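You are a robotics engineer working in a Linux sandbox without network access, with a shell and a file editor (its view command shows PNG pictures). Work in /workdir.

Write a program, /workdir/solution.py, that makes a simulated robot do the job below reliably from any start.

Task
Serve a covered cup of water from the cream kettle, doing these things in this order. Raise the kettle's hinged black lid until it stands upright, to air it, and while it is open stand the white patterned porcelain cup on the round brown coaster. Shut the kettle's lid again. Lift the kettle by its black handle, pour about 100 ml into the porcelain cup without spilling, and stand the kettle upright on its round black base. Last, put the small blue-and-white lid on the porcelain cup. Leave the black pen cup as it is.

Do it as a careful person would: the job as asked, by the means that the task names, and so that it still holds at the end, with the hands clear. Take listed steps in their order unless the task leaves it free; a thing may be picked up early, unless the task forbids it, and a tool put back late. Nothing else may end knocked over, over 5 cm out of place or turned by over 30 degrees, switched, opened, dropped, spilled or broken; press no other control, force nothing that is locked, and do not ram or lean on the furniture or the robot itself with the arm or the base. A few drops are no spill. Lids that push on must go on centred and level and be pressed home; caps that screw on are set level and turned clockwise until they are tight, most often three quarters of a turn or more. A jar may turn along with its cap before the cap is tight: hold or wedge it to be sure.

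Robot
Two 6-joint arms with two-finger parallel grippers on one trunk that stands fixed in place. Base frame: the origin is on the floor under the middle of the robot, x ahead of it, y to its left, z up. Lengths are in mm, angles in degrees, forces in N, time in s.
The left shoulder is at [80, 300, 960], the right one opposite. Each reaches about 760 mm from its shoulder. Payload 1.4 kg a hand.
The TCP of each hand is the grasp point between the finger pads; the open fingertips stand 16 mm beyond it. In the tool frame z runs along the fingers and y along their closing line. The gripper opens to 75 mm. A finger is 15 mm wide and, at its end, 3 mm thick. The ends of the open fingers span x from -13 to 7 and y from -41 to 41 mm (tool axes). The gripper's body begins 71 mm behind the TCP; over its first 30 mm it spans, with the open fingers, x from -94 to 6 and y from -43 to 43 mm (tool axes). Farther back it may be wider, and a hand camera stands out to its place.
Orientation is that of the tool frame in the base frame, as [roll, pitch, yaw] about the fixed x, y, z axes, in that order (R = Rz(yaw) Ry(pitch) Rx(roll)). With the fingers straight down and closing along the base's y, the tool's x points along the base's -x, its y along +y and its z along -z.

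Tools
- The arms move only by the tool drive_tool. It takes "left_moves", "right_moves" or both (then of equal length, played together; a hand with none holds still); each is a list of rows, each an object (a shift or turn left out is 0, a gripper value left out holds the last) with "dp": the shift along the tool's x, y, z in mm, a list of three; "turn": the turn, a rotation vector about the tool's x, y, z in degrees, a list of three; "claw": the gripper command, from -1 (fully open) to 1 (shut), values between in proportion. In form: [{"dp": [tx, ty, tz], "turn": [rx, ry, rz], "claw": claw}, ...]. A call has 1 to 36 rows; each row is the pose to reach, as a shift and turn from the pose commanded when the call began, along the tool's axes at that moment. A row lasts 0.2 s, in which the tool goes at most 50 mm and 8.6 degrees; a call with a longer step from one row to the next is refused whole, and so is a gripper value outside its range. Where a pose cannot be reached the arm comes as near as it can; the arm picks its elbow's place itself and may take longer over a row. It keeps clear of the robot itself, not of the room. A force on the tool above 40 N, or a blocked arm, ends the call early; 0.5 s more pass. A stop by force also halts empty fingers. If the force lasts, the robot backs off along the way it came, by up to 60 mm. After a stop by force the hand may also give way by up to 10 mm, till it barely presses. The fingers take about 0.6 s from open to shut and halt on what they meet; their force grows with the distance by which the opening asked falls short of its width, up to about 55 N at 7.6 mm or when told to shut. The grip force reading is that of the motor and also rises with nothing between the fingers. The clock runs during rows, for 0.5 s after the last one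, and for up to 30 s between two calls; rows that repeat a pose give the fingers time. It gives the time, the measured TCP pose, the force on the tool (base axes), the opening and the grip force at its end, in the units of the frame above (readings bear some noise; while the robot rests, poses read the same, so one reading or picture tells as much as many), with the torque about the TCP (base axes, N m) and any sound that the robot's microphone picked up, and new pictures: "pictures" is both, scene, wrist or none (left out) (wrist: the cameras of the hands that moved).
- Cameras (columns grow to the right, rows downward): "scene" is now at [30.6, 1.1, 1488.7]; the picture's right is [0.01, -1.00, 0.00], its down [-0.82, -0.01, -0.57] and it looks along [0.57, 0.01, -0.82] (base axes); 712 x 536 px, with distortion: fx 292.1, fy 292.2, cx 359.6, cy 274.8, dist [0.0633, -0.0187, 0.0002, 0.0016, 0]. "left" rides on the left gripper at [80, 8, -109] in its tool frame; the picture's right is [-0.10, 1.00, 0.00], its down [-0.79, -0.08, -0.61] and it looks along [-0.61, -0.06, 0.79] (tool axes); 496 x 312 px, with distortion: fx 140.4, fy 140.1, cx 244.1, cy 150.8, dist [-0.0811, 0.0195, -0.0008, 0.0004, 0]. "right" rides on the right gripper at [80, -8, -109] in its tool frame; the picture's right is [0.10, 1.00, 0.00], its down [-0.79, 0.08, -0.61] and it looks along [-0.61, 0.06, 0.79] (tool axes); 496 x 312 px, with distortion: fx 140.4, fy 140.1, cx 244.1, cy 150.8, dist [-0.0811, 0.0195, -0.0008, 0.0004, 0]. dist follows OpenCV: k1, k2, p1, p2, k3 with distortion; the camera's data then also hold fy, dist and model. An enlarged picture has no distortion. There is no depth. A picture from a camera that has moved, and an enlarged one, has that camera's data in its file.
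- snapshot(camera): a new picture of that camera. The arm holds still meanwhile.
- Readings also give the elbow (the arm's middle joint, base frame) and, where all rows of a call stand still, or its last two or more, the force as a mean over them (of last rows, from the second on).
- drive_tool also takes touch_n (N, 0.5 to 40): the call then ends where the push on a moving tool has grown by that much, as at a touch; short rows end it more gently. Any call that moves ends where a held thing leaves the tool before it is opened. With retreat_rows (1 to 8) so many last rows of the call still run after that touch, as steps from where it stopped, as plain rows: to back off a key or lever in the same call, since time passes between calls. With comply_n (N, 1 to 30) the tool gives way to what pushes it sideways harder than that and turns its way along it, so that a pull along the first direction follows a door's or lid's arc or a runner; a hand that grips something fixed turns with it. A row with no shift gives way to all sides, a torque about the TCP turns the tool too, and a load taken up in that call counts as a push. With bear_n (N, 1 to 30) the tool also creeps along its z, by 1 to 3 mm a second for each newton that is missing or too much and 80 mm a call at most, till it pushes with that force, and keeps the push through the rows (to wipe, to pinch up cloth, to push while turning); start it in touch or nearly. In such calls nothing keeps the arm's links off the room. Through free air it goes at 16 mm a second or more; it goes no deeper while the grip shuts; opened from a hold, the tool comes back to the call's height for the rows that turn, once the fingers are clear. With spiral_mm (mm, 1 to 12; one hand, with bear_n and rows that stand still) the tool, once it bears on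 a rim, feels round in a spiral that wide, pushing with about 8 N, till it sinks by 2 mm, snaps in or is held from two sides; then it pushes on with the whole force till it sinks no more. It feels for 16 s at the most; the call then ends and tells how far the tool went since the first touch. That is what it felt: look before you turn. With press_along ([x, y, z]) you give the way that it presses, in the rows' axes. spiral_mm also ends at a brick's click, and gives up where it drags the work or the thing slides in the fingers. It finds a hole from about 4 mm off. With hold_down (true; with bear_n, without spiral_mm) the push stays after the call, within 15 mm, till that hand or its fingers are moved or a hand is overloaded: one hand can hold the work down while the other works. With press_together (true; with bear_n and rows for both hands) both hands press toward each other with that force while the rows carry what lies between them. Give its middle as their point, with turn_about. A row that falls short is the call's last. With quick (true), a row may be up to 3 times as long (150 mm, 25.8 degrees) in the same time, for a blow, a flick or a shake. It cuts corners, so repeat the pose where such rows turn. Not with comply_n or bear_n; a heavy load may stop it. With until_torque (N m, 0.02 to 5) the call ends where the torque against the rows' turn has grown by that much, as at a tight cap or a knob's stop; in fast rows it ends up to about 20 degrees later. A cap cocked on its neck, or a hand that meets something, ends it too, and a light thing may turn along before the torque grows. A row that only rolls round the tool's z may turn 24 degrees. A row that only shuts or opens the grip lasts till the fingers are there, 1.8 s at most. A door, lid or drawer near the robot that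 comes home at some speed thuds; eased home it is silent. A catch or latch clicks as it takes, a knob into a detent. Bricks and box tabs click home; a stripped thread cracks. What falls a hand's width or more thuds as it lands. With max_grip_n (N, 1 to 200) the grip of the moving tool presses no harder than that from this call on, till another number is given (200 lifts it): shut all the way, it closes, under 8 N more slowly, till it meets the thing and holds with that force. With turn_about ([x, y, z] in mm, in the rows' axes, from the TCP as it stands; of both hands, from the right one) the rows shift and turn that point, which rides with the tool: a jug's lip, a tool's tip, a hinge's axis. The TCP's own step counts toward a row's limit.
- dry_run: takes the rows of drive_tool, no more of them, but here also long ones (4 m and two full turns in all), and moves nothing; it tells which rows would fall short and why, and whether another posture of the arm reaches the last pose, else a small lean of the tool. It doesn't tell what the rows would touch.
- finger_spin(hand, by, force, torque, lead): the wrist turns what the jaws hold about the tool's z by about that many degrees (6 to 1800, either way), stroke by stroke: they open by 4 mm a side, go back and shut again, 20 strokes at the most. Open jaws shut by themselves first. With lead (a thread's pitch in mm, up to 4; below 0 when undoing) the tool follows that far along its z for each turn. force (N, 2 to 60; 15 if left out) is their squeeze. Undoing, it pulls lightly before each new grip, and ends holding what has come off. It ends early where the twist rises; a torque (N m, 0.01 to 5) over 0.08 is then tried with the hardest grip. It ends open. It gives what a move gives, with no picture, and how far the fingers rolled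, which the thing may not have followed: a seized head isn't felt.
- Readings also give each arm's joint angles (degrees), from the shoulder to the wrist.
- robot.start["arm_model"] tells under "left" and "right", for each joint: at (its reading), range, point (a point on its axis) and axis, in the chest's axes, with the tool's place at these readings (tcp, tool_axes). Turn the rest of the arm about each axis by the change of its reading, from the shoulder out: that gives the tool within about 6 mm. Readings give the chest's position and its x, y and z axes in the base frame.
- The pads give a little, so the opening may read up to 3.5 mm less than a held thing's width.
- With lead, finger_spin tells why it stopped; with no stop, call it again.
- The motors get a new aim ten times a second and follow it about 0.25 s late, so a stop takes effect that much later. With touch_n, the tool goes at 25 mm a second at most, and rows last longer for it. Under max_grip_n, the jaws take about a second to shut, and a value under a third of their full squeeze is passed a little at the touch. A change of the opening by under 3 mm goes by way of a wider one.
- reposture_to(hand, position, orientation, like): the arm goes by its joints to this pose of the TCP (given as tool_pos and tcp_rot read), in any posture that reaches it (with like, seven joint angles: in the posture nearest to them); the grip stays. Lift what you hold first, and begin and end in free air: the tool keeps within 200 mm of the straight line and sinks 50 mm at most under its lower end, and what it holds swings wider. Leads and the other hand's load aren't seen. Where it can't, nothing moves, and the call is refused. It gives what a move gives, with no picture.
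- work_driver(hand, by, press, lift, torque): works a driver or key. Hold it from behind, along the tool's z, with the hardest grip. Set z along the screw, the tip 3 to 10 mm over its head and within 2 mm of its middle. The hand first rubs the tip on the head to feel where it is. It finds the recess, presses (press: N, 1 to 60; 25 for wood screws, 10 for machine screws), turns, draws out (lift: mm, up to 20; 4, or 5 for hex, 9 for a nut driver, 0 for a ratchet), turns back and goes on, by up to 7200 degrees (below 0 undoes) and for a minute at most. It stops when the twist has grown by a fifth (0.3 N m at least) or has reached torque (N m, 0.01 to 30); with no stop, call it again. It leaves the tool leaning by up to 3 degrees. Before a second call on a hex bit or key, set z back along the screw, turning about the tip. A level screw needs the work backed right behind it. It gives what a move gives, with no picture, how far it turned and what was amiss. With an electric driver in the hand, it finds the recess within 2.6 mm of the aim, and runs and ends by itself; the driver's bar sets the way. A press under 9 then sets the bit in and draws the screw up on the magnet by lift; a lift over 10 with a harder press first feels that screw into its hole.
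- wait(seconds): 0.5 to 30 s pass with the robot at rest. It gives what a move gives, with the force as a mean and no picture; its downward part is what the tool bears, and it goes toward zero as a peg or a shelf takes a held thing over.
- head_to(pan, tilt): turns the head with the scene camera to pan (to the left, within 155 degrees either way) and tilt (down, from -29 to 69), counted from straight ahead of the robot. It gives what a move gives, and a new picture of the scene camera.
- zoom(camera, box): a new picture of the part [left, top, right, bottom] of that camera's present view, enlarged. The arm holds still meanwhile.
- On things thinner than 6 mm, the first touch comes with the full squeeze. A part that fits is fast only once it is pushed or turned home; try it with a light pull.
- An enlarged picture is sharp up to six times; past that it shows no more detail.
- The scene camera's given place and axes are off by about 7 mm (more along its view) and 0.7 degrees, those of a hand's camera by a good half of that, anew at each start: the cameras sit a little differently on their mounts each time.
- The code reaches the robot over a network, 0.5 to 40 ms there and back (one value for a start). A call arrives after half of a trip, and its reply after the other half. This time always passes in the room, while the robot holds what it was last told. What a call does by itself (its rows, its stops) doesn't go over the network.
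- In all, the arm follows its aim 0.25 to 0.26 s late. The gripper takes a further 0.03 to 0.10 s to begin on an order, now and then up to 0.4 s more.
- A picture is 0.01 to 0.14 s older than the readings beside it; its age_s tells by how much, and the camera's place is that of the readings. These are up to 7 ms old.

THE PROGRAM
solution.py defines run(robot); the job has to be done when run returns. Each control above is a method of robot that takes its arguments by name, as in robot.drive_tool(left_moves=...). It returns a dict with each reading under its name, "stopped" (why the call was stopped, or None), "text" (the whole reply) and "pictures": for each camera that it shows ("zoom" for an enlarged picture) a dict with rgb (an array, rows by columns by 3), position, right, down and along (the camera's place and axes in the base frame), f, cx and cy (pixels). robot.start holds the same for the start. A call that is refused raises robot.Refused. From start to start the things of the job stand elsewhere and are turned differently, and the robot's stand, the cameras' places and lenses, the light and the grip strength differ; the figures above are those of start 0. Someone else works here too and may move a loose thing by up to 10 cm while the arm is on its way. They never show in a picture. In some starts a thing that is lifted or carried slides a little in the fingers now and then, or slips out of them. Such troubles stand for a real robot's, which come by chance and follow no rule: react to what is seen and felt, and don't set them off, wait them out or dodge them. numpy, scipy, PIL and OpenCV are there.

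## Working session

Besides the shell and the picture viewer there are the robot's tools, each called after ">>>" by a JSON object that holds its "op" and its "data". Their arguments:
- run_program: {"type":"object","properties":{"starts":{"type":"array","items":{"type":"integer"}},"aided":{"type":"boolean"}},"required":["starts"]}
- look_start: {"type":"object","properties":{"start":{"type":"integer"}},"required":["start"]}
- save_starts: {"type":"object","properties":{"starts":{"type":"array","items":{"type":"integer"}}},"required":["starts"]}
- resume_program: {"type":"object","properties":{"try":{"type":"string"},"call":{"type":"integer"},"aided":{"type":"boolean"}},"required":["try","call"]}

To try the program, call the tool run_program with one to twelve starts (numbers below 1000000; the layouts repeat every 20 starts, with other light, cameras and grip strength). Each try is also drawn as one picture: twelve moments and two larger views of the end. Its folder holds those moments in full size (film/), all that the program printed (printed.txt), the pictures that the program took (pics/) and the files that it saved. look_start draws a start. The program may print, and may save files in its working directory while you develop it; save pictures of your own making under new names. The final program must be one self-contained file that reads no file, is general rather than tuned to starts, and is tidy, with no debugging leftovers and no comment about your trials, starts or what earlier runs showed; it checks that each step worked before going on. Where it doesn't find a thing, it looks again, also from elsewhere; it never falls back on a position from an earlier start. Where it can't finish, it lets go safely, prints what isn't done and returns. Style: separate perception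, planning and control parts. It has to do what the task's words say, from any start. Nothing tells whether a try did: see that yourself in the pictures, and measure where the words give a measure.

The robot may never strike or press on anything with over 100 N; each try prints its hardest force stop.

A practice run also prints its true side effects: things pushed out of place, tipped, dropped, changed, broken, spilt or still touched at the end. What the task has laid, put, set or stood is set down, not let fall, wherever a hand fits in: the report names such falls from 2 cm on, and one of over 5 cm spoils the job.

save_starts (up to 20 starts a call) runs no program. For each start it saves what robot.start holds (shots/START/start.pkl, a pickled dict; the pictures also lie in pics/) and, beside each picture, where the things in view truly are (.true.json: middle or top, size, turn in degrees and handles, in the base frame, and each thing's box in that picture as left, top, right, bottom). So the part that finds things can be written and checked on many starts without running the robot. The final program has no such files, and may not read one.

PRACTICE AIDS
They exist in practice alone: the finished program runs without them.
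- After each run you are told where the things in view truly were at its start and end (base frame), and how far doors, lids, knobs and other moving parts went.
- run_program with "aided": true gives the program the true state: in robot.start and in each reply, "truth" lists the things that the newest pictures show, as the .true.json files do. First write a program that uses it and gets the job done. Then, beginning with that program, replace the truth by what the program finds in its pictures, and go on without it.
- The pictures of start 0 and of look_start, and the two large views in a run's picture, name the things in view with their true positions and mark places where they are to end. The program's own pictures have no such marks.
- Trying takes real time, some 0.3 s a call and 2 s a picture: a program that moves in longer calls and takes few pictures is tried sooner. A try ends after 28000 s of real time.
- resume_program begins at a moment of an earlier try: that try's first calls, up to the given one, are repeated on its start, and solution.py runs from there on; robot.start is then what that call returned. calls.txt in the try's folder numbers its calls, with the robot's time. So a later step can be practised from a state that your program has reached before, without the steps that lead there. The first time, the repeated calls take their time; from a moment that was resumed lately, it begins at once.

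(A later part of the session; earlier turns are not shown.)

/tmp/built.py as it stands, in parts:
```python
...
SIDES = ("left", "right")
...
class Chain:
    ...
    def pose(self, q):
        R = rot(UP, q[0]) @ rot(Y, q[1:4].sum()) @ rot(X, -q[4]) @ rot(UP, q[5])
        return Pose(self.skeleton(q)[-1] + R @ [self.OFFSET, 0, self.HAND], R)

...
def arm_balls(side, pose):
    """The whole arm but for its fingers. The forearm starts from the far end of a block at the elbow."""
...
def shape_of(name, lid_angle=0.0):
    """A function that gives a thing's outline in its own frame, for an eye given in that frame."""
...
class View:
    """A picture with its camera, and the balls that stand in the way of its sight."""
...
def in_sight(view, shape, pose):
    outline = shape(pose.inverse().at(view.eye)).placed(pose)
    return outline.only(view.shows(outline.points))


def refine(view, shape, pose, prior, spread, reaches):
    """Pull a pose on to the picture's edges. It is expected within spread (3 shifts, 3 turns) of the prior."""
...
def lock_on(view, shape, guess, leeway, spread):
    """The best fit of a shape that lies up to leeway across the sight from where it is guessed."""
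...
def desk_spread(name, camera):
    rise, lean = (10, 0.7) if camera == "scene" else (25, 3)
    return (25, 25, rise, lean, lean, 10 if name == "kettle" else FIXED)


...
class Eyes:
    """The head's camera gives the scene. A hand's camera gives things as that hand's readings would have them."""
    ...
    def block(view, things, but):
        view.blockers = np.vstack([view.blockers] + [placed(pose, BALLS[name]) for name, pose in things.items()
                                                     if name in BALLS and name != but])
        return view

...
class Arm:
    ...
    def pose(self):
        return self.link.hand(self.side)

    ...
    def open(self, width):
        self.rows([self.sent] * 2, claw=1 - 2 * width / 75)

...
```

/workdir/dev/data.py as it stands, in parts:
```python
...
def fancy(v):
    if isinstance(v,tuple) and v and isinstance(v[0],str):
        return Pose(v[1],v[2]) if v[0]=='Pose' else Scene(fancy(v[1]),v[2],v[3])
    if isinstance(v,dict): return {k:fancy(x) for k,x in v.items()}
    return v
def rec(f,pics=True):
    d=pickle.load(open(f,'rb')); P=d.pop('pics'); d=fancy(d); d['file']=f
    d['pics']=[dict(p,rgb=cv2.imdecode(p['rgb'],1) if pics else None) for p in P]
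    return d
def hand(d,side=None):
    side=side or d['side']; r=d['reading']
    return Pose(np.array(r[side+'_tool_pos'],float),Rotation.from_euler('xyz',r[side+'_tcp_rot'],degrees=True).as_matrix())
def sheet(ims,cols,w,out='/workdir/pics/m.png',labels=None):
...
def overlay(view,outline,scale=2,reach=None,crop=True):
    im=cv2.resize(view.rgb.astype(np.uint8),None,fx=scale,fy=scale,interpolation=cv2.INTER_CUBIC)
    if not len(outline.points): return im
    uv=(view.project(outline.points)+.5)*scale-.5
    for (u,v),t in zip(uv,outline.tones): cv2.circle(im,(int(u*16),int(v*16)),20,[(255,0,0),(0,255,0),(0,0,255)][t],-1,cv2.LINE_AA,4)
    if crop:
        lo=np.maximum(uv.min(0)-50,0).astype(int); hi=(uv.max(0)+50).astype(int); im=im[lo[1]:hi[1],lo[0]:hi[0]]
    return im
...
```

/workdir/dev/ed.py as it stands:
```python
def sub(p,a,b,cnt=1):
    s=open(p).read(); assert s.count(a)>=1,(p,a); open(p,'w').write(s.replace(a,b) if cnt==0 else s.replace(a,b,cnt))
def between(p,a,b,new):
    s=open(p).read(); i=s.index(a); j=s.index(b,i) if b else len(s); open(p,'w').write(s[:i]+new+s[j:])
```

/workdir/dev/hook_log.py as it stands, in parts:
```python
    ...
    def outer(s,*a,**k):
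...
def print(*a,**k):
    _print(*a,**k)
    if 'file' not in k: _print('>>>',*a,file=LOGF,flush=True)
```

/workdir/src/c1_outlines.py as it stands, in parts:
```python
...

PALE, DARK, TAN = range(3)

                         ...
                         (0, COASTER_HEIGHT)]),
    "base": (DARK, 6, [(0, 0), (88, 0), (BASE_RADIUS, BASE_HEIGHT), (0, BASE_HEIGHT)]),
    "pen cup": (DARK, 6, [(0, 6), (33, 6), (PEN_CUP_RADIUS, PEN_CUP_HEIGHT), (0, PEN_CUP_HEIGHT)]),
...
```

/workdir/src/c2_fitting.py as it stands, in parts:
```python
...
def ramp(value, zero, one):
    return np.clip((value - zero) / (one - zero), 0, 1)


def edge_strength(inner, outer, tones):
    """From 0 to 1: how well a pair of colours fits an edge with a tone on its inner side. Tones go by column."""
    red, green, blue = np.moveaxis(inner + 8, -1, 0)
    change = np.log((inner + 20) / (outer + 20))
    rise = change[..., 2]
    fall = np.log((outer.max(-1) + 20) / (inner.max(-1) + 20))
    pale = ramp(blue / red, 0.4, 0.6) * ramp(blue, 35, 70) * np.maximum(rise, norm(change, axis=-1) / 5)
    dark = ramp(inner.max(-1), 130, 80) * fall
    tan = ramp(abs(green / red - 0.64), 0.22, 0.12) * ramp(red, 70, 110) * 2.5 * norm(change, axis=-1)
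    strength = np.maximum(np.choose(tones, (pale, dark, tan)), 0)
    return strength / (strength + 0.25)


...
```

>>> {"op": "run_program", "data": {"starts": [0,2,4,8,9,10,14,15,16,17], "aided": true}}

```text
start 0: the program ran to its end; ended at 307 s after 367 calls; force stops 0; side effects: none; picture: runs/034_start0/film.png
truly, at the start (base frame, mm): kettle lid middle [711.0, 67.0, 979.0], turned to -0.0 degrees (shut 0.0, open 82.0); porcelain cup middle [737.0, -275.0, 823.0], turned -134.0 degrees; coaster middle [529.0, -86.0, 784.0], turned 170.0 degrees; kettle middle [710.0, 39.0, 878.0], turned -90.0 degrees; kettle base top [800.0, -110.0, 797.0], turned 90.0 degrees; cup lid middle [564.0, -292.0, 796.0], turned 179.0 degrees; pen cup middle [615.0, -435.0, 836.0], turned -90.0 degrees; receipt pad middle [548.0, 513.0, 798.0], turned -98.0 degrees; envelope middle [550.0, 511.0, 794.0], turned -105.0 degrees; envelope middle [551.0, 509.0, 790.0], turned -110.0 degrees; notebook middle [615.0, -485.0, 783.0], turned -90.0 degrees; kettle switch middle [613.0, 15.0, 802.0], turned to -0.0 degrees (shut 0.0, open 14.0); paper stack middle [684.0, 515.0, 784.0], turned -93.0 degrees; tissue roll middle [705.0, 562.0, 839.0], turned -90.0 degrees; brass windmill middle [735.0, -550.0, 921.0], turned -125.0 degrees; windmill rotor middle [722.0, -541.0, 1011.0], turned to 0.0 degrees (shut 0.0, open 360.0)
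truly, at the end (base frame, mm): kettle lid middle [798.0, -115.0, 995.0], turned to -0.0 degrees (shut 0.0, open 82.0); porcelain cup middle [534.0, -82.0, 830.0], turned -110.0 degrees; coaster middle [529.0, -86.0, 784.0], turned 170.0 degrees; kettle middle [788.0, -141.0, 894.0], turned -110.0 degrees; cup lid middle [535.0, -80.0, 889.0], turned -157.0 degrees; receipt pad middle [548.0, 513.0, 798.0], turned -98.0 degrees; envelope middle [550.0, 511.0, 794.0], turned -105.0 degrees; envelope middle [551.0, 509.0, 790.0], turned -110.0 degrees; pen cup middle [615.0, -435.0, 836.0], turned -90.0 degrees
truly, parts that move: kettle lid turns from 0 (shut) to 82 (open) degrees: -0 at the start, -0 to 82 on the way, -0 at the end; kettle switch turns from 0 (shut) to 14 (open) degrees: -0 at the start, -0 to -0 on the way, 0 at the end; windmill rotor turns from 0 (shut) to 360 (open) degrees: 0 at the start, 0 to 0 on the way, 0 at the end; right top desk drawer slides from 0 (shut) to 360 (open) mm: 0 at the start, 0 to 0 on the way, 0 at the end; remote cooler key slides from 0 (shut) to 3 (open) mm: -0 at the start, -0 to -0 on the way, -0 at the end
Done: the covered cup holds about 107 ml.

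start 2: the program ran to its end; ended at 313 s after 375 calls; force stops 0; side effects: none; picture: runs/034_start2/film.png
truly, at the start (base frame, mm): kettle lid middle [711.0, 67.0, 979.0], turned to -0.0 degrees (shut 0.0, open 82.0); porcelain cup middle [697.0, -282.0, 823.0], turned 109.0 degrees; coaster middle [531.0, -144.0, 784.0], turned 5.0 degrees; kettle middle [710.0, 39.0, 878.0], turned -90.0 degrees; kettle base top [800.0, -110.0, 797.0], turned 90.0 degrees; cup lid middle [526.0, -287.0, 796.0], turned 94.0 degrees; pen cup middle [615.0, -435.0, 836.0], turned -90.0 degrees; receipt pad middle [548.0, 513.0, 798.0], turned -98.0 degrees; envelope middle [550.0, 511.0, 794.0], turned -105.0 degrees; envelope middle [551.0, 509.0, 790.0], turned -110.0 degrees; notebook middle [615.0, -485.0, 783.0], turned -90.0 degrees; kettle switch middle [613.0, 15.0, 802.0], turned to -0.0 degrees (shut 0.0, open 14.0); paper stack middle [684.0, 515.0, 784.0], turned -93.0 degrees; tissue roll middle [705.0, 562.0, 839.0], turned -90.0 degrees; brass windmill middle [735.0, -550.0, 921.0], turned -125.0 degrees; windmill rotor middle [722.0, -541.0, 1011.0], turned to 0.0 degrees (shut 0.0, open 360.0)
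truly, at the end (base frame, mm): kettle lid middle [797.0, -116.0, 995.0], turned to -0.0 degrees (shut 0.0, open 82.0); porcelain cup middle [535.0, -144.0, 830.0], turned 113.0 degrees; coaster middle [531.0, -144.0, 784.0], turned 5.0 degrees; kettle middle [792.0, -143.0, 894.0], turned -101.0 degrees; cup lid middle [535.0, -142.0, 889.0], turned 112.0 degrees; receipt pad middle [548.0, 513.0, 798.0], turned -98.0 degrees; envelope middle [550.0, 511.0, 794.0], turned -105.0 degrees; envelope middle [551.0, 509.0, 790.0], turned -110.0 degrees; pen cup middle [615.0, -435.0, 836.0], turned -90.0 degrees
truly, parts that move: kettle lid turns from 0 (shut) to 82 (open) degrees: -0 at the start, -0 to 81.9 on the way, -0 at the end; kettle switch turns from 0 (shut) to 14 (open) degrees: -0 at the start, -0 to -0 on the way, 0 at the end; windmill rotor turns from 0 (shut) to 360 (open) degrees: 0 at the start, 0 to 0 on the way, 0 at the end; right top desk drawer slides from 0 (shut) to 360 (open) mm: 0 at the start, 0 to 0 on the way, 0 at the end; remote cooler key slides from 0 (shut) to 3 (open) mm: -0 at the start, -0 to -0 on the way, -0 at the end; remote warmer key slides from 0 (shut) to 3 (open) mm: -0 at the start, -0 to -0 on the way, -0 at the end
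Done: the covered cup holds about 108 ml.

start 4: the program ran to its end; ended at 672 s after 783 calls; force stops 0; side effects: none; picture: runs/034_start4/film.png
truly, at the start (base frame, mm): kettle lid middle [661.0, 167.0, 979.0], turned to -0.0 degrees (shut 0.0, open 82.0); porcelain cup middle [634.0, -179.0, 823.0], turned -77.0 degrees; coaster middle [550.0, -30.0, 784.0], turned -90.0 degrees; kettle middle [660.0, 139.0, 878.0], turned -90.0 degrees; kettle base top [750.0, -10.0, 797.0], turned 90.0 degrees; cup lid middle [500.0, -150.0, 796.0], turned 4.0 degrees; pen cup middle [565.0, -335.0, 836.0], turned -90.0 degrees; notebook middle [565.0, -385.0, 783.0], turned -90.0 degrees; kettle switch middle [563.0, 115.0, 802.0], turned to -0.0 degrees (shut 0.0, open 14.0); brass windmill middle [685.0, -450.0, 921.0], turned -125.0 degrees; windmill rotor middle [672.0, -441.0, 1011.0], turned to 0.0 degrees (shut 0.0, open 360.0); envelope middle [501.0, 609.0, 790.0], turned -110.0 degrees; envelope middle [500.0, 611.0, 794.0], turned -105.0 degrees; receipt pad middle [498.0, 613.0, 798.0], turned -98.0 degrees; paper stack middle [634.0, 615.0, 784.0], turned -93.0 degrees; tissue roll middle [655.0, 662.0, 839.0], turned -90.0 degrees
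truly, at the end (base frame, mm): kettle lid middle [741.0, -11.0, 995.0], turned to -0.0 degrees (shut 0.0, open 82.0); porcelain cup middle [551.0, -28.0, 830.0], turned -48.0 degrees; coaster middle [550.0, -30.0, 784.0], turned -90.0 degrees; kettle middle [719.0, -28.0, 894.0], turned -141.0 degrees; cup lid middle [500.0, -150.0, 796.0], turned 4.0 degrees; pen cup middle [565.0, -335.0, 836.0], turned -90.0 degrees; notebook middle [565.0, -385.0, 783.0], turned -90.0 degrees; receipt pad middle [498.0, 613.0, 798.0], turned -98.0 degrees; envelope middle [500.0, 611.0, 794.0], turned -105.0 degrees; envelope middle [501.0, 609.0, 790.0], turned -110.0 degrees; windmill rotor middle [672.0, -441.0, 1011.0], turned to 0.0 degrees (shut 0.0, open 360.0)
truly, parts that move: kettle lid turns from 0 (shut) to 82 (open) degrees: -0 at the start, -0 to 82 on the way, -0 at the end; kettle switch turns from 0 (shut) to 14 (open) degrees: -0 at the start, -0 to -0 on the way, 0 at the end; windmill rotor turns from 0 (shut) to 360 (open) degrees: 0 at the start, 0 to 0 on the way, 0 at the end; right top desk drawer slides from 0 (shut) to 360 (open) mm: 0 at the start, 0 to 0 on the way, 0 at the end; remote cooler key slides from 0 (shut) to 3 (open) mm: -0 at the start, -0 to -0 on the way, -0 at the end
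Stopped, because 6 tries to stand the kettle on its base failed. Not done: stand the kettle on its base; put the lid on the cup.

start 8: the program ran to its end; ended at 352 s after 382 calls; force stops 0; side effects: none; picture: runs/034_start8/film.png
truly, at the start (base frame, mm): kettle lid middle [611.0, 367.0, 979.0], turned to -0.0 degrees (shut 0.0, open 82.0); porcelain cup middle [600.0, 15.0, 823.0], turned -70.0 degrees; coaster middle [500.0, 170.0, 784.0], turned -90.0 degrees; kettle middle [610.0, 339.0, 878.0], turned -90.0 degrees; kettle base top [826.0, 207.0, 797.0], turned -53.0 degrees; cup lid middle [486.0, 16.0, 796.0], turned -120.0 degrees; notebook middle [515.0, -185.0, 783.0], turned -90.0 degrees; pen cup middle [515.0, -135.0, 836.0], turned -90.0 degrees; brass windmill middle [635.0, -250.0, 921.0], turned -125.0 degrees; windmill rotor middle [622.0, -241.0, 1011.0], turned to 0.0 degrees (shut 0.0, open 360.0); receipt pad middle [448.0, 813.0, 798.0], turned -98.0 degrees; envelope middle [450.0, 811.0, 794.0], turned -105.0 degrees; envelope middle [451.0, 809.0, 790.0], turned -110.0 degrees; guardian lion middle [735.0, -354.0, 907.0], turned 2.0 degrees; right shallow desk drawer middle [635.0, -145.0, 661.0], slid to 0.0 (shut 0.0, open 360.0); sample album middle [775.0, -300.0, 807.0], turned -93.0 degrees
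truly, at the end (base frame, mm): kettle lid middle [819.0, 202.0, 995.0], turned to -0.0 degrees (shut 0.0, open 82.0); porcelain cup middle [504.0, 168.0, 830.0], turned -55.0 degrees; coaster middle [500.0, 170.0, 784.0], turned -90.0 degrees; kettle middle [800.0, 182.0, 894.0], turned -131.0 degrees; cup lid middle [505.0, 169.0, 889.0], turned -104.0 degrees; windmill rotor middle [622.0, -241.0, 1011.0], turned to 0.0 degrees (shut 0.0, open 360.0); notebook middle [515.0, -185.0, 783.0], turned -90.0 degrees; pen cup middle [515.0, -135.0, 836.0], turned -90.0 degrees
truly, parts that move: kettle lid turns from 0 (shut) to 82 (open) degrees: -0 at the start, -0 to 82 on the way, -0 at the end; windmill rotor turns from 0 (shut) to 360 (open) degrees: 0 at the start, 0 to 0 on the way, 0 at the end; right shallow desk drawer slides from 0 (shut) to 360 (open) mm: 0 at the start, 0 to 0 on the way, 0 at the end; kettle switch turns from 0 (shut) to 14 (open) degrees: -0 at the start, -0 to -0 on the way, 0 at the end; right top desk drawer slides from 0 (shut) to 360 (open) mm: 0 at the start, 0 to 0 on the way, 0 at the end; wide desk drawer slides from 0 (shut) to 320 (open) mm: 0 at the start, 0 to 0 on the way, 0 at the end; remote cooler key slides from 0 (shut) to 3 (open) mm: -0 at the start, -0 to -0 on the way, -0 at the end; remote warmer key slides from 0 (shut) to 3 (open) mm: -0 at the start, -0 to -0 on the way, -0 at the end
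Done: the covered cup holds about 105 ml.

start 9: the program ran to its end; ended at 321 s after 373 calls; force stops 0; side effects: none; picture: runs/034_start9/film.png
truly, at the start (base frame, mm): kettle lid middle [711.0, 67.0, 979.0], turned to -0.0 degrees (shut 0.0, open 82.0); porcelain cup middle [737.0, -267.0, 823.0], turned -54.0 degrees; coaster middle [541.0, -110.0, 784.0], turned -15.0 degrees; kettle middle [710.0, 39.0, 878.0], turned -90.0 degrees; kettle base top [800.0, -110.0, 797.0], turned 90.0 degrees; cup lid middle [564.0, -258.0, 796.0], turned -162.0 degrees; pen cup middle [615.0, -435.0, 836.0], turned -90.0 degrees; receipt pad middle [548.0, 513.0, 798.0], turned -98.0 degrees; envelope middle [550.0, 511.0, 794.0], turned -105.0 degrees; envelope middle [551.0, 509.0, 790.0], turned -110.0 degrees; notebook middle [615.0, -485.0, 783.0], turned -90.0 degrees; kettle switch middle [613.0, 15.0, 802.0], turned to -0.0 degrees (shut 0.0, open 14.0); paper stack middle [684.0, 515.0, 784.0], turned -93.0 degrees; tissue roll middle [705.0, 562.0, 839.0], turned -90.0 degrees; brass windmill middle [735.0, -550.0, 921.0], turned -125.0 degrees; windmill rotor middle [722.0, -541.0, 1011.0], turned to 0.0 degrees (shut 0.0, open 360.0)
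truly, at the end (base frame, mm): kettle lid middle [795.0, -113.0, 995.0], turned to -0.0 degrees (shut 0.0, open 82.0); porcelain cup middle [545.0, -108.0, 830.0], turned -45.0 degrees; coaster middle [541.0, -110.0, 784.0], turned -15.0 degrees; kettle middle [789.0, -141.0, 894.0], turned -101.0 degrees; cup lid middle [547.0, -107.0, 889.0], turned -145.0 degrees; receipt pad middle [548.0, 513.0, 798.0], turned -98.0 degrees; envelope middle [550.0, 511.0, 794.0], turned -105.0 degrees; envelope middle [551.0, 509.0, 790.0], turned -110.0 degrees; pen cup middle [615.0, -435.0, 836.0], turned -90.0 degrees
truly, parts that move: kettle lid turns from 0 (shut) to 82 (open) degrees: -0 at the start, -0 to 82 on the way, -0 at the end; kettle switch turns from 0 (shut) to 14 (open) degrees: -0 at the start, -0 to -0 on the way, 0 at the end; windmill rotor turns from 0 (shut) to 360 (open) degrees: 0 at the start, 0 to 0 on the way, 0 at the end; remote cooler key slides from 0 (shut) to 3 (open) mm: -0 at the start, -0 to -0 on the way, -0 at the end; remote warmer key slides from 0 (shut) to 3 (open) mm: -0 at the start, -0 to -0 on the way, -0 at the end; right top desk drawer slides from 0 (shut) to 360 (open) mm: 0 at the start, 0 to 0 on the way, 0 at the end
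Done: the covered cup holds about 99 ml.

start 10: the program ran to its end; ended at 321 s after 379 calls; force stops 0; side effects: none; picture: runs/034_start10/film.png
truly, at the start (base frame, mm): kettle lid middle [661.0, 117.0, 979.0], turned to -0.0 degrees (shut 0.0, open 82.0); porcelain cup middle [716.0, -235.0, 823.0], turned 155.0 degrees; coaster middle [549.0, -111.0, 784.0], turned 80.0 degrees; kettle middle [660.0, 89.0, 878.0], turned -90.0 degrees; kettle base top [750.0, -60.0, 797.0], turned 90.0 degrees; cup lid middle [536.0, -250.0, 796.0], turned -2.0 degrees; pen cup middle [565.0, -385.0, 836.0], turned -90.0 degrees; notebook middle [565.0, -435.0, 783.0], turned -90.0 degrees; receipt pad middle [498.0, 563.0, 798.0], turned -98.0 degrees; envelope middle [500.0, 561.0, 794.0], turned -105.0 degrees; envelope middle [501.0, 559.0, 790.0], turned -110.0 degrees; kettle switch middle [563.0, 65.0, 802.0], turned to -0.0 degrees (shut 0.0, open 14.0); brass windmill middle [685.0, -500.0, 921.0], turned -125.0 degrees; windmill rotor middle [672.0, -491.0, 1011.0], turned to 0.0 degrees (shut 0.0, open 360.0); paper stack middle [634.0, 565.0, 784.0], turned -93.0 degrees; tissue roll middle [655.0, 612.0, 839.0], turned -90.0 degrees
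truly, at the end (base frame, mm): kettle lid middle [750.0, -64.0, 995.0], turned to -0.0 degrees (shut 0.0, open 82.0); porcelain cup middle [554.0, -109.0, 830.0], turned 177.0 degrees; coaster middle [549.0, -111.0, 784.0], turned 80.0 degrees; kettle middle [754.0, -92.0, 894.0], turned -81.0 degrees; cup lid middle [554.0, -107.0, 889.0], turned 13.0 degrees; pen cup middle [565.0, -385.0, 836.0], turned -90.0 degrees; receipt pad middle [498.0, 563.0, 798.0], turned -98.0 degrees; envelope middle [500.0, 561.0, 794.0], turned -105.0 degrees; envelope middle [501.0, 559.0, 790.0], turned -110.0 degrees; notebook middle [565.0, -435.0, 783.0], turned -90.0 degrees; windmill rotor middle [672.0, -491.0, 1011.0], turned to 0.0 degrees (shut 0.0, open 360.0)
truly, parts that move: kettle lid turns from 0 (shut) to 82 (open) degrees: -0 at the start, -0 to 82 on the way, -0 at the end; kettle switch turns from 0 (shut) to 14 (open) degrees: -0 at the start, -0 to -0 on the way, 0 at the end; windmill rotor turns from 0 (shut) to 360 (open) degrees: 0 at the start, 0 to 0 on the way, 0 at the end; remote cooler key slides from 0 (shut) to 3 (open) mm: -0 at the start, -0 to -0 on the way, -0 at the end; remote warmer key slides from 0 (shut) to 3 (open) mm: -0 at the start, -0 to -0 on the way, -0 at the end; right top desk drawer slides from 0 (shut) to 360 (open) mm: 0 at the start, 0 to 0 on the way, 0 at the end
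Done: the covered cup holds about 107 ml.

start 14: the program ran to its end; ended at 358 s after 414 calls; force stops 0; side effects: none; picture: runs/034_start14/film.png
truly, at the start (base frame, mm): kettle lid middle [711.0, 67.0, 979.0], turned to -0.0 degrees (shut 0.0, open 82.0); porcelain cup middle [765.0, -258.0, 823.0], turned 174.0 degrees; coaster middle [528.0, -121.0, 784.0], turned -142.0 degrees; kettle middle [710.0, 39.0, 878.0], turned -90.0 degrees; kettle base top [800.0, -110.0, 797.0], turned 90.0 degrees; cup lid middle [575.0, -276.0, 796.0], turned 7.0 degrees; pen cup middle [615.0, -435.0, 836.0], turned -90.0 degrees; receipt pad middle [548.0, 513.0, 798.0], turned -98.0 degrees; envelope middle [550.0, 511.0, 794.0], turned -105.0 degrees; envelope middle [551.0, 509.0, 790.0], turned -110.0 degrees; notebook middle [615.0, -485.0, 783.0], turned -90.0 degrees; kettle switch middle [613.0, 15.0, 802.0], turned to -0.0 degrees (shut 0.0, open 14.0); paper stack middle [684.0, 515.0, 784.0], turned -93.0 degrees; tissue roll middle [705.0, 562.0, 839.0], turned -90.0 degrees; brass windmill middle [735.0, -550.0, 921.0], turned -125.0 degrees; windmill rotor middle [722.0, -541.0, 1011.0], turned to 0.0 degrees (shut 0.0, open 360.0)
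truly, at the end (base frame, mm): kettle lid middle [796.0, -112.0, 995.0], turned to -0.0 degrees (shut 0.0, open 82.0); porcelain cup middle [537.0, -111.0, 830.0], turned 172.0 degrees; coaster middle [528.0, -121.0, 784.0], turned -142.0 degrees; kettle middle [786.0, -138.0, 894.0], turned -111.0 degrees; cup lid middle [537.0, -112.0, 889.0], turned 28.0 degrees; receipt pad middle [548.0, 513.0, 798.0], turned -98.0 degrees; envelope middle [550.0, 511.0, 794.0], turned -105.0 degrees; envelope middle [551.0, 509.0, 790.0], turned -110.0 degrees; pen cup middle [615.0, -435.0, 836.0], turned -90.0 degrees
truly, parts that move: kettle lid turns from 0 (shut) to 82 (open) degrees: -0 at the start, -0 to 82 on the way, -0 at the end; kettle switch turns from 0 (shut) to 14 (open) degrees: -0 at the start, -0 to -0 on the way, 0 at the end; windmill rotor turns from 0 (shut) to 360 (open) degrees: 0 at the start, 0 to 0 on the way, 0 at the end; right shallow desk drawer slides from 0 (shut) to 360 (open) mm: 0 at the start, 0 to 0 on the way, 0 at the end; right top desk drawer slides from 0 (shut) to 360 (open) mm: 0 at the start, 0 to 0 on the way, 0 at the end
While trying to put the lid on the cup: the cup lid is not in the fingers, which are 0 mm apart.
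Done: the covered cup holds about 103 ml.

start 15: the program ran to its end; ended at 321 s after 384 calls; force stops 0; side effects: none; picture: runs/034_start15/film.png
truly, at the start (base frame, mm): kettle lid middle [611.0, -33.0, 979.0], turned to -0.0 degrees (shut 0.0, open 82.0); porcelain cup middle [611.0, -368.0, 823.0], turned 142.0 degrees; coaster middle [443.0, -247.0, 784.0], turned -176.0 degrees; kettle middle [610.0, -61.0, 878.0], turned -90.0 degrees; kettle base top [828.0, -212.0, 797.0], turned -81.0 degrees; cup lid middle [438.0, -387.0, 796.0], turned -16.0 degrees; receipt pad middle [448.0, 413.0, 798.0], turned -98.0 degrees; envelope middle [450.0, 411.0, 794.0], turned -105.0 degrees; envelope middle [451.0, 409.0, 790.0], turned -110.0 degrees; paper stack middle [584.0, 415.0, 784.0], turned -93.0 degrees; kettle switch middle [513.0, -85.0, 802.0], turned to -0.0 degrees (shut 0.0, open 14.0); pen cup middle [515.0, -535.0, 836.0], turned -90.0 degrees; tissue roll middle [605.0, 462.0, 839.0], turned -90.0 degrees; notebook middle [515.0, -585.0, 783.0], turned -90.0 degrees; middle plastic drawer middle [526.0, 653.0, 890.0], slid to 0.0 (shut 0.0, open 220.0); balm bottle middle [765.0, 350.0, 832.0], turned -90.0 degrees
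truly, at the end (base frame, mm): kettle lid middle [826.0, -215.0, 995.0], turned to -0.0 degrees (shut 0.0, open 82.0); porcelain cup middle [443.0, -246.0, 830.0], turned 159.0 degrees; coaster middle [443.0, -247.0, 784.0], turned -176.0 degrees; kettle middle [815.0, -241.0, 894.0], turned -111.0 degrees; cup lid middle [444.0, -247.0, 889.0], turned 7.0 degrees; receipt pad middle [448.0, 413.0, 798.0], turned -98.0 degrees; envelope middle [450.0, 411.0, 794.0], turned -105.0 degrees; envelope middle [451.0, 409.0, 790.0], turned -110.0 degrees; ribbon box middle [427.0, 690.0, 972.0], turned -88.0 degrees; pen cup middle [515.0, -535.0, 836.0], turned -90.0 degrees; ribbon box middle [427.0, 690.0, 889.0], turned -91.0 degrees; top plastic drawer middle [526.0, 653.0, 973.0], slid to 0.0 (shut 0.0, open 220.0); ballpoint pen middle [482.0, 681.0, 879.0], turned -92.0 degrees; middle plastic drawer middle [526.0, 653.0, 890.0], slid to 0.0 (shut 0.0, open 220.0); drawer tower middle [535.0, 653.0, 915.0], turned -90.0 degrees; gold foil board middle [550.0, 668.0, 1051.0], turned -87.0 degrees
truly, parts that move: kettle lid turns from 0 (shut) to 82 (open) degrees: -0 at the start, -0 to 82 on the way, -0 at the end; kettle switch turns from 0 (shut) to 14 (open) degrees: -0 at the start, -0 to -0 on the way, 0 at the end; middle plastic drawer slides from 0 (shut) to 220 (open) mm: 0 at the start, 0 to 0 on the way, 0 at the end; top plastic drawer slides from 0 (shut) to 220 (open) mm: 0 at the start, 0 to 0 on the way, 0 at the end; windmill rotor turns from 0 (shut) to 360 (open) degrees: 0 at the start, 0 to 0 on the way, 0 at the end; remote cooler key slides from 0 (shut) to 3 (open) mm: -0 at the start, -0 to -0 on the way, -0 at the end; remote warmer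 key slides from 0 (shut) to 3 (open) mm: -0 at the start, -0 to -0 on the way, -0 at the end; remote power key slides from 0 (shut) to 3 (open) mm: -0 at the start, -0 to -0 on the way, -0 at the end
Done: the covered cup holds about 104 ml.

start 16: the program ran to its end; ended at 352 s after 416 calls; force stops 0; side effects: none; picture: runs/034_start16/film.png
truly, at the start (base frame, mm): kettle lid middle [711.0, 67.0, 979.0], turned to -0.0 degrees (shut 0.0, open 82.0); porcelain cup middle [650.0, -262.0, 823.0], turned 7.0 degrees; coaster middle [554.0, -123.0, 784.0], turned 90.0 degrees; kettle middle [710.0, 39.0, 878.0], turned -90.0 degrees; kettle base top [800.0, -110.0, 797.0], turned 90.0 degrees; cup lid middle [541.0, -240.0, 796.0], turned -179.0 degrees; pen cup middle [615.0, -435.0, 836.0], turned -90.0 degrees; receipt pad middle [548.0, 513.0, 798.0], turned -98.0 degrees; envelope middle [550.0, 511.0, 794.0], turned -105.0 degrees; envelope middle [551.0, 509.0, 790.0], turned -110.0 degrees; notebook middle [615.0, -485.0, 783.0], turned -90.0 degrees; kettle switch middle [613.0, 15.0, 802.0], turned to -0.0 degrees (shut 0.0, open 14.0); paper stack middle [684.0, 515.0, 784.0], turned -93.0 degrees; tissue roll middle [705.0, 562.0, 839.0], turned -90.0 degrees; brass windmill middle [735.0, -550.0, 921.0], turned -125.0 degrees; windmill rotor middle [722.0, -541.0, 1011.0], turned to 0.0 degrees (shut 0.0, open 360.0)
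truly, at the end (base frame, mm): kettle lid middle [796.0, -112.0, 995.0], turned to -0.0 degrees (shut 0.0, open 82.0); porcelain cup middle [560.0, -122.0, 830.0], turned 22.0 degrees; coaster middle [554.0, -123.0, 784.0], turned 90.0 degrees; kettle middle [786.0, -139.0, 894.0], turned -110.0 degrees; cup lid middle [562.0, -120.0, 889.0], turned -167.0 degrees; receipt pad middle [548.0, 513.0, 798.0], turned -98.0 degrees; envelope middle [550.0, 511.0, 794.0], turned -105.0 degrees; envelope middle [551.0, 509.0, 790.0], turned -110.0 degrees; pen cup middle [615.0, -435.0, 836.0], turned -90.0 degrees
truly, parts that move: kettle lid turns from 0 (shut) to 82 (open) degrees: -0 at the start, -0 to 82 on the way, -0 at the end; kettle switch turns from 0 (shut) to 14 (open) degrees: -0 at the start, -0 to -0 on the way, 0 at the end; windmill rotor turns from 0 (shut) to 360 (open) degrees: 0 at the start, 0 to 0 on the way, 0 at the end; right shallow desk drawer slides from 0 (shut) to 360 (open) mm: 0 at the start, 0 to 0 on the way, 0 at the end; right top desk drawer slides from 0 (shut) to 360 (open) mm: 0 at the start, 0 to 0 on the way, 0 at the end; remote cooler key slides from 0 (shut) to 3 (open) mm: -0 at the start, -0 to -0 on the way, -0 at the end
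While trying to stand the cup on the coaster: the right hand's camera does not find the cup.
Done: the covered cup holds about 107 ml.

start 17: the program ran to its end; ended at 410 s after 454 calls; force stops 0; side effects: none; picture: runs/034_start17/film.png
truly, at the start (base frame, mm): kettle lid middle [661.0, 217.0, 979.0], turned to -0.0 degrees (shut 0.0, open 82.0); porcelain cup middle [643.0, -145.0, 823.0], turned -26.0 degrees; coaster middle [550.0, 20.0, 784.0], turned -90.0 degrees; kettle middle [660.0, 189.0, 878.0], turned -90.0 degrees; kettle base top [750.0, 40.0, 797.0], turned 90.0 degrees; cup lid middle [489.0, -133.0, 796.0], turned -20.0 degrees; pen cup middle [565.0, -285.0, 836.0], turned -90.0 degrees; notebook middle [565.0, -335.0, 783.0], turned -90.0 degrees; kettle switch middle [563.0, 165.0, 802.0], turned to -0.0 degrees (shut 0.0, open 14.0); brass windmill middle [685.0, -400.0, 921.0], turned -125.0 degrees; windmill rotor middle [672.0, -391.0, 1011.0], turned to 0.0 degrees (shut 0.0, open 360.0); envelope middle [501.0, 659.0, 790.0], turned -110.0 degrees; envelope middle [500.0, 661.0, 794.0], turned -105.0 degrees; receipt pad middle [498.0, 663.0, 798.0], turned -98.0 degrees; right top desk drawer middle [675.0, -295.0, 534.0], slid to 0.0 (shut 0.0, open 360.0); paper stack middle [634.0, 665.0, 784.0], turned -93.0 degrees
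truly, at the end (base frame, mm): kettle lid middle [746.0, 33.0, 995.0], turned to -0.0 degrees (shut 0.0, open 82.0); porcelain cup middle [555.0, 24.0, 830.0], turned -9.0 degrees; coaster middle [550.0, 20.0, 784.0], turned -90.0 degrees; kettle middle [727.0, 12.0, 894.0], turned -131.0 degrees; cup lid middle [556.0, 25.0, 889.0], turned -8.0 degrees; pen cup middle [565.0, -285.0, 836.0], turned -90.0 degrees; notebook middle [565.0, -335.0, 783.0], turned -90.0 degrees; windmill rotor middle [672.0, -391.0, 1011.0], turned to 0.0 degrees (shut 0.0, open 360.0); receipt pad middle [498.0, 663.0, 798.0], turned -98.0 degrees; envelope middle [500.0, 661.0, 794.0], turned -105.0 degrees; envelope middle [501.0, 659.0, 790.0], turned -110.0 degrees
truly, parts that move: kettle lid turns from 0 (shut) to 82 (open) degrees: -0 at the start, -0 to 82 on the way, -0 at the end; kettle switch turns from 0 (shut) to 14 (open) degrees: -0 at the start, -0 to -0 on the way, 0 at the end; windmill rotor turns from 0 (shut) to 360 (open) degrees: 0 at the start, 0 to 0 on the way, 0 at the end; right top desk drawer slides from 0 (shut) to 360 (open) mm: 0 at the start, 0 to 0 on the way, 0 at the end; remote cooler key slides from 0 (shut) to 3 (open) mm: -0 at the start, -0 to -0 on the way, -0 at the end
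While trying to pour the water: the kettle has slipped in the fingers.
Done: the covered cup holds about 100 ml.
```

```bash
cd /workdir; grep -E 'confirm (kettle|base)' runs/034_start4/log.txt | tail -22 | cut -c1-150
```

```text
d167 468.0 confirm base scene 0.44/0.16 at [748.6 -12.7 780.5] NO err [-1.4 -2.7  0.5] 0.1s 
d170 490.0 confirm kettle scene 0.69/1.00 at [745.2  -8.8 795.4] lid 0 err [ 1.2  0.4 -0.5] [-0.1 -0.3 -0.1] 0.3s 
d174 490.0 confirm base scene 0.72/0.40 at [762.4  -9.4 788.4] err [12.4  0.6  8.4] 0.1s 
d176 498.1 confirm kettle scene 0.69/0.76 at [745.9  -9.  794.7] lid 0 err [ 1.3  0.7 -1.3] [ 0.  -0.1  0.3] 0.3s 
d182 514.2 confirm base scene 0.00/0.00 at [0. 0. 0.] NO err [-750.   10. -780.] 0.0s 
d185 521.6 confirm base scene 0.59/0.37 at [745.   -9.5 784.9] err [-5.   0.5  4.9] 0.1s 
d188 525.9 confirm base scene 0.47/0.26 at [744.4  -9.5 784.6] NO err [-5.6  0.5  4.6] 0.1s 
d189 525.9 confirm base scene 0.45/0.26 at [748.7  -9.9 779.8] NO err [-1.3  0.1 -0.2] 0.1s 
d192 550.6 confirm kettle scene 0.69/1.00 at [745.1  -8.4 795.5] lid 0 err [ 0.7  0.3 -0.5] [ 0.  -0.2 -0.2] 0.3s 
d196 550.6 confirm base scene 0.71/0.40 at [761.6  -9.5 789.1] err [11.6  0.5  9.1] 0.1s 
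d198 558.6 confirm kettle scene 0.68/0.77 at [746.   -8.6 794.5] lid 0 err [ 1.5 -0.  -1.5] [-0.1 -0.1 -0.1] 0.3s 
d204 575.3 confirm base scene 0.00/0.00 at [0. 0. 0.] NO err [-749.   10. -780.] 0.0s 
d207 581.8 confirm base scene 0.61/0.38 at [744.1  -9.3 785.9] err [-4.9  0.7  5.9] 0.1s 
d210 587.7 confirm base scene 0.48/0.17 at [743.9 -11.1 786. ] NO err [-5.1 -1.1  6. ] 0.1s 
d213 609.8 confirm kettle scene 0.69/1.00 at [744.8  -7.9 795.6] lid 0 err [ 0.5  0.8 -0.4] [ 0.  -0.2 -0.1] 0.3s 
d217 609.8 confirm base scene 0.71/0.40 at [760.7  -9.4 789.9] err [11.7  0.6  9.9] 0.1s 
d219 617.9 confirm kettle scene 0.70/0.77 at [746.   -8.1 794.6] lid 0 err [ 1.5  0.5 -1.5] [-0.1 -0.1  0.1] 0.3s 
d225 637.5 confirm base scene 0.00/0.00 at [0. 0. 0.] NO err [-749.   10. -780.] 0.0s 
d228 644.4 confirm base scene 0.56/0.36 at [742.9  -9.8 786.8] err [-6.1  0.2  6.8] 0.1s 
d231 649.5 confirm base scene 0.39/0.13 at [740.6 -10.  786.5] NO err [-8.4  0.   6.5] 0.1s 
d234 670.6 confirm kettle scene 0.68/1.00 at [744.4  -8.2 795.4] lid 0 err [ 1.   0.5 -0.6] [ 0.  -0.2 -0.4] 0.4s 
d238 670.6 confirm base scene 0.72/0.40 at [759.6  -9.5 790.7] err [10.6  0.5 10.7] 0.1s 
```

```bash
cd /workdir && for s in 0 2 8 9 10 14 15 16 17; do echo $s $(grep -E 'confirm (kettle)' runs/034_start$s/log.txt | tail -1 | cut -d' ' -f6- | cut -c1-100) '|' $(grep -E 'confirm (base)' runs/034_start$s/log.txt | tail -1 | cut -d' ' -f6- | cut -c1-70); done
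```

```text
0 0.78/1.00 at [ 792.3 -117.4 795.3] lid 0 err [-6.1 -5.8 -0.7] [-0.1 -0.5 -0.5] 0.4s | 0.63/0.65 at [ 791. -115.9 780.1] err [-9. -5.9 0.1] 0.1s
2 0.77/1.00 at [ 790.6 -109.8 795.3] lid 0 err [-7.5 2.8 -0.6] [0. 0.3 0.2] 0.4s | 0.63/0.64 at [ 791.8 -108.2 779.4] err [-8.2 1.8 -0.6] 0.1s
8 0.64/1.00 at [821.2 212.4 793.7] lid 0 err [ 1.3 6.4 -2.3] [ 0.2 -0.1 -0.4] 0.4s | 0.81/0.46 at [815.8 209.8 785.8] err [-10.2 2.8 5.8] 0.1s
9 0.77/1.00 at [ 793.6 -129.8 793.7] lid 0 err [ -0.7 -19.4 -2.1] [-0.6 -0.2 -0.1] 0.3s | 0.64/0.63 at [ 795.1 -130.2 779.4] err [ -4.9 -20.2 -0.6] 0.1s
10 0.79/1.00 at [741.7 -51.5 795.5] lid 0 err [-7.3 10. -0.4] [0.3 0.3 0.6] 0.3s | 0.77/0.56 at [741.8 -50.9 779.2] err [-8.2 9.1 -0.8] 0.1s
14 0.75/1.00 at [797.2 -99.3 793.6] lid 0 err [-0.2 9.6 -2.3] [0.2 0.3 0.3] 0.3s | 0.62/0.66 at [ 798.4 -101.3 778.4] err [-1.6 8.7 -1.6] 0.1s
15 0.76/1.00 at [ 814.7 -206.3 795.8] lid 0 err [-10.9 5.2 -0.1] [ 0.2 -0.3 0.6] 0.3s | 0.63/0.66 at [ 813. -206.6 780.3] err [-15. 5.4 0.3] 0.1s
16 0.76/1.00 at [ 800.7 -110. 795.4] lid 0 err [ 3.2 -0.5 -0.6] [ 0.2 0.3 -0.1] 0.3s | 0.62/0.65 at [ 801.9 -111.3 780.5] err [ 1.9 -1.3 0.5] 0.1s
17 0.74/0.99 at [747.6 32.3 792.1] lid 0 err [ 0.7 -3.7 -3.9] [-0.5 -0. -0.3] 0.4s | 0.69/0.44 at [747.4 36. 776.6] err [-2.6 -4. -3.4] 0.1s
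```

```bash
cd /workdir && exec 2>&1; cat > dev/basetest.py <<'E'
exec(open('/workdir/dev/data.py').read())
ims=[]
for f in ['034_start4/d174','034_start4/d185']+[x[14:-12] for s in (8,17,0) for x in [[g for g in sorted(glob.glob('/workdir/runs/034_start%d/d*_confirm.pkl'%s)) if rec(g,False)['args'][0]=='base'][-1]]]:
    d=rec(glob.glob('/workdir/runs/'+f+'_*')[0]); A=[fancy(x) for x in d['args']]; v=View(d['pics'][0],d['shifts']['scene'])
    v.blockers=np.vstack([arm_balls(s,hand(d,s)) for s in SIDES]); Eyes.block(v,A[2].things,'base')
    sp=desk_spread('base','scene'); a=refine(v,shape_of('base'),A[1],A[1],sp,(4,2.5,2)); b=lock_on(v,shape_of('base'),A[1],21,sp)
    print(f,'guess',A[1].p,'near %.2f/%.2f'%(a.score,a.share),a.pose.p,'free %.2f/%.2f'%(b.score,b.share),b.pose.p)
    ims+=[overlay(v,in_sight(v,shape_of('base'),x.pose),1) for x in (a,b)]
sheet(ims[:6],3,400)
E
python3 dev/basetest.py
```

```text
034_start4/d174 guess [745.9  -9.5 784. ] near 0.63/0.42 [745.6 -10.6 783.6] free 0.72/0.40 [762.4  -9.4 788.4]
034_start4/d185 guess [762.4  -9.4 788.4] near 0.87/0.30 [761.8 -11.2 789.4] free 0.59/0.37 [745.   -9.5 784.9]
034_start8/d129 guess [818.2 210.8 783.2] near 0.80/0.46 [816.  209.9 785.6] free 0.81/0.46 [815.8 209.8 785.8]
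034_start17/d145 guess [747.   35.9 776.8] near 0.69/0.44 [747.2  35.9 776.8] free 0.69/0.44 [747.4  36.  776.6]
034_start0/d125 guess [ 790.5 -115.8  780.6] near 0.63/0.65 [ 791.  -115.9  780.1] free 0.63/0.65 [ 791.  -115.9  780.1]
```

View /workdir/pics/m.png

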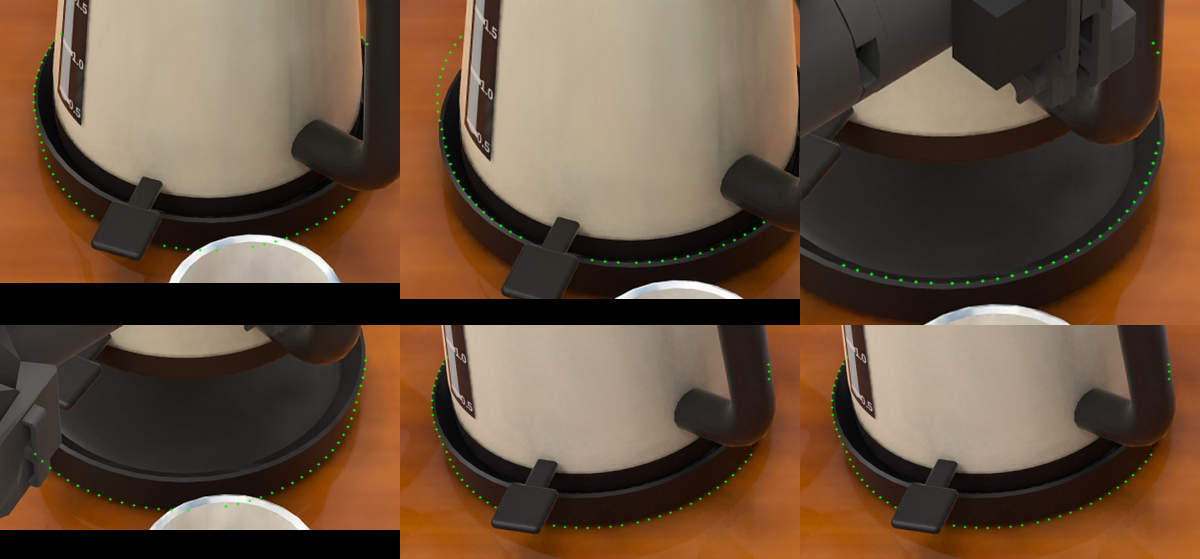

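```bash
cd /workdir && exec 2>&1; cat > dev/ed_tmp.py <<'E'
exec(open('dev/ed.py').read())
O,F='src/c1_outlines.py','src/c2_fitting.py'
sub(O,'PALE, DARK, TAN = range(3)','PALE, DARK, TAN, STARK = range(4)  # tones; the last is dark against a bright ground')
sub(O,'"base": (DARK,','"base": (STARK,')
sub(F,'(pale, dark, tan))','(pale, dark, tan, dark * ramp(outer.max(-1), 55, 95)))')
sub('dev/data.py','[(255,0,0),(0,255,0),(0,0,255)]','[(255,0,0),(0,255,0),(0,0,255),(0,255,0)]')
E
python3 dev/ed_tmp.py; python3 dev/basetest.py; grep -v '^    #' runs/034_start16/log.txt | grep -B6 -A12 '>>> While' | cut -c1-170; echo;  grep -v '^    #' runs/034_start14/log.txt | grep -B5 -A12 '>>> While' | cut -c1-170
```

```text
034_start4/d174 guess [745.9  -9.5 784. ] near 0.44/0.42 [743.8 -10.7 784.3] free 0.44/0.42 [743.7 -10.7 784.4]
034_start4/d185 guess [762.4  -9.4 788.4] near 0.22/0.34 [761.1 -13.5 788.2] free 0.39/0.38 [742.6  -8.9 786.2]
034_start8/d129 guess [818.2 210.8 783.2] near 0.60/0.46 [816.3 210.1 785.2] free 0.61/0.46 [816.1 210.  785.3]
034_start17/d145 guess [747.   35.9 776.8] near 0.59/0.43 [745.4  35.8 777.8] free 0.59/0.43 [745.4  35.8 777.8]
034_start0/d125 guess [ 790.5 -115.8  780.6] near 0.52/0.66 [ 788.7 -115.4  780.6] free 0.53/0.66 [ 788.6 -115.4  780.6]
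d016 59.5 confirm coaster scene 0.99/1.00 at [ 555.4 -122.2  783. ] err [1.4 0.8 3. ] 0.1s 
d017 59.5 confirm base scene 0.74/0.89 at [ 803.  -111.5  780.3] err [ 3.  -1.5  0.3] 0.1s 
d018 59.5 confirm pen cup scene 0.73/1.00 at [ 621.5 -439.3  771.9] err [ 6.5 -4.3 -8.1] 0.1s 
d019 66.6 confirm cup scene 0.95/0.76 at [ 648.9 -260.8  783.6] err [-1.1  1.2  3.1] 0.1s 
d020 66.6 close_up right cup 0.91/1.00 moved [ 4.5 -1.3 -8.6] [-0.2  2.5 -0. ] 0.1s 
d021 71.9 close_up right cup 0.14/1.00 moved [ 0.8 -7.   0.4] [-0.1 -0.2 -0. ] 0.1s the right hand's camera does not find the cup
>>> While trying to stand the cup on the coaster: the right hand's camera does not find the cup.
d022 79.3 confirm kettle scene 0.69/1.00 at [716.8  65.  780.3] lid 81 err [ 4.6 -0.4  0.3] [-0.  -0.  -0.4] 0.3s 
d023 79.3 confirm cup scene 0.11/1.00 at [ 645.5 -265.   783.8] NO err [-67.5  24.    3.3] 0.1s 
d024 79.3 confirm cup scene 0.95/1.00 at [ 711.4 -288.4  784. ] err [-1.6  0.6  3.5] 0.1s 
d025 79.3 confirm cup lid scene 0.98/1.00 at [ 541.  -238.4  780.7] err [-0.   1.6  0.7] 0.1s 
d026 79.3 confirm coaster scene 0.99/1.00 at [ 555.4 -122.2  783. ] err [1.4 0.8 3. ] 0.1s 
d027 79.3 confirm base scene 0.75/0.89 at [ 802.9 -111.5  780.4] err [ 2.9 -1.5  0.4] 0.1s 
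d028 79.3 confirm pen cup scene 0.71/1.00 at [ 622.4 -440.1  770.8] err [ 7.4 -5.1 -9.2] 0.1s 
d029 87.0 confirm cup scene 0.93/0.49 at [ 712.  -288.7  783.6] err [-1.   0.3  3.1] 0.1s 
d030 87.0 close_up right cup 0.73/0.95 moved [  6.7  -1.6 -12. ] [-1.4  2.5  0. ] 0.1s 
d031 94.2 close_up right cup 0.74/0.98 moved [ 0.4 -1.8  2.5] [ 0.  -0.5 -0. ] 0.1s 
d032 95.4 close_up right cup 0.71/0.97 moved [ 1.1 -1.3 -0.2] [-0.1  0.3  0. ] 0.1s 
d033 107.0 grip right cup 0.74/0.94 tcp [ 0.2 33.4 78.9] turn [-1.1 -1.7 -0.1] w 8.2 0.0s 

d104 280.6 confirm pen cup scene 0.72/1.00 at [ 613.2 -425.2  781.9] err [-1.8  9.8  1.9] 0.1s 
d105 286.2 confirm cup lid scene 0.99/0.79 at [ 572.8 -267.4  779.3] err [-2.2  8.6 -0.7] 0.1s 
d106 286.2 close_up right cup lid 0.82/1.00 moved [ -3.3 -10.2  -5.2] [0.8 3.3 0. ] 0.1s 
d107 287.9 close_up right cup lid 0.84/1.00 moved [ 1.1 -2.6  1.4] [ 0.2  0.1 -0. ] 0.1s 
d108 289.1 close_up right cup lid 0.87/1.00 moved [ 0.8 -0.4  0.4] [ 0.1  0.1 -0. ] 0.1s 
>>> While trying to put the lid on the cup: the cup lid is not in the fingers, which are 0 mm apart.
d109 306.2 confirm kettle scene 0.74/1.00 at [797.3 -99.3 793.6] lid 0 err [-0.1  9.6 -2.3] [0.2 0.3 0.3] 0.4s 
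d110 306.2 confirm cup scene 0.96/1.00 at [ 533.2 -102.9  791.6] err [-3.8  8.1  4.1] 0.1s 
d111 306.2 confirm cup lid scene 0.98/1.00 at [ 578.5 -268.5  779.1] err [-2.5  8.5 -0.9] 0.1s 
d112 306.2 confirm coaster scene 0.99/0.78 at [ 525.7 -113.7  782.6] err [-2.3  7.3  2.6] 0.1s 
d113 306.2 confirm base scene 0.62/0.66 at [ 798.3 -101.3  778.6] err [-1.7  8.7 -1.4] 0.1s 
d114 306.2 confirm pen cup scene 0.74/1.00 at [ 613.1 -425.2  781.9] err [-1.9  9.8  1.9] 0.1s 
d115 312.4 confirm cup lid scene 0.87/0.71 at [ 581.1 -269.8  779.3] err [ 0.1  7.2 -0.7] 0.1s 
d116 312.4 close_up right cup lid 0.84/1.00 moved [ -2.6 -10.1  -8.9] [0.6 3.4 0. ] 0.1s 
d117 319.8 close_up right cup lid 0.75/0.98 moved [ 8.5 -0.1  0.4] [-0.1  1.8 -0. ] 0.1s 
d118 322.9 close_up right cup lid 0.77/1.00 moved [ 0.6 -2.5  2.4] [-0.   0.6  0. ] 0.1s 
d119 328.8 grip right cup lid 0.75/0.89 tcp [-1.2 -0.3 34.5] turn [ 0.2  3.3 -0. ] w 16.8 0.1s 
d120 328.8 follow cup lid 0.99/0.73 err [-1.7  9.1 -0.4] moved [ 3.  -0.9 -0. ] [0.1 3.3 0. ] tilt 0.2  0.1s 
```

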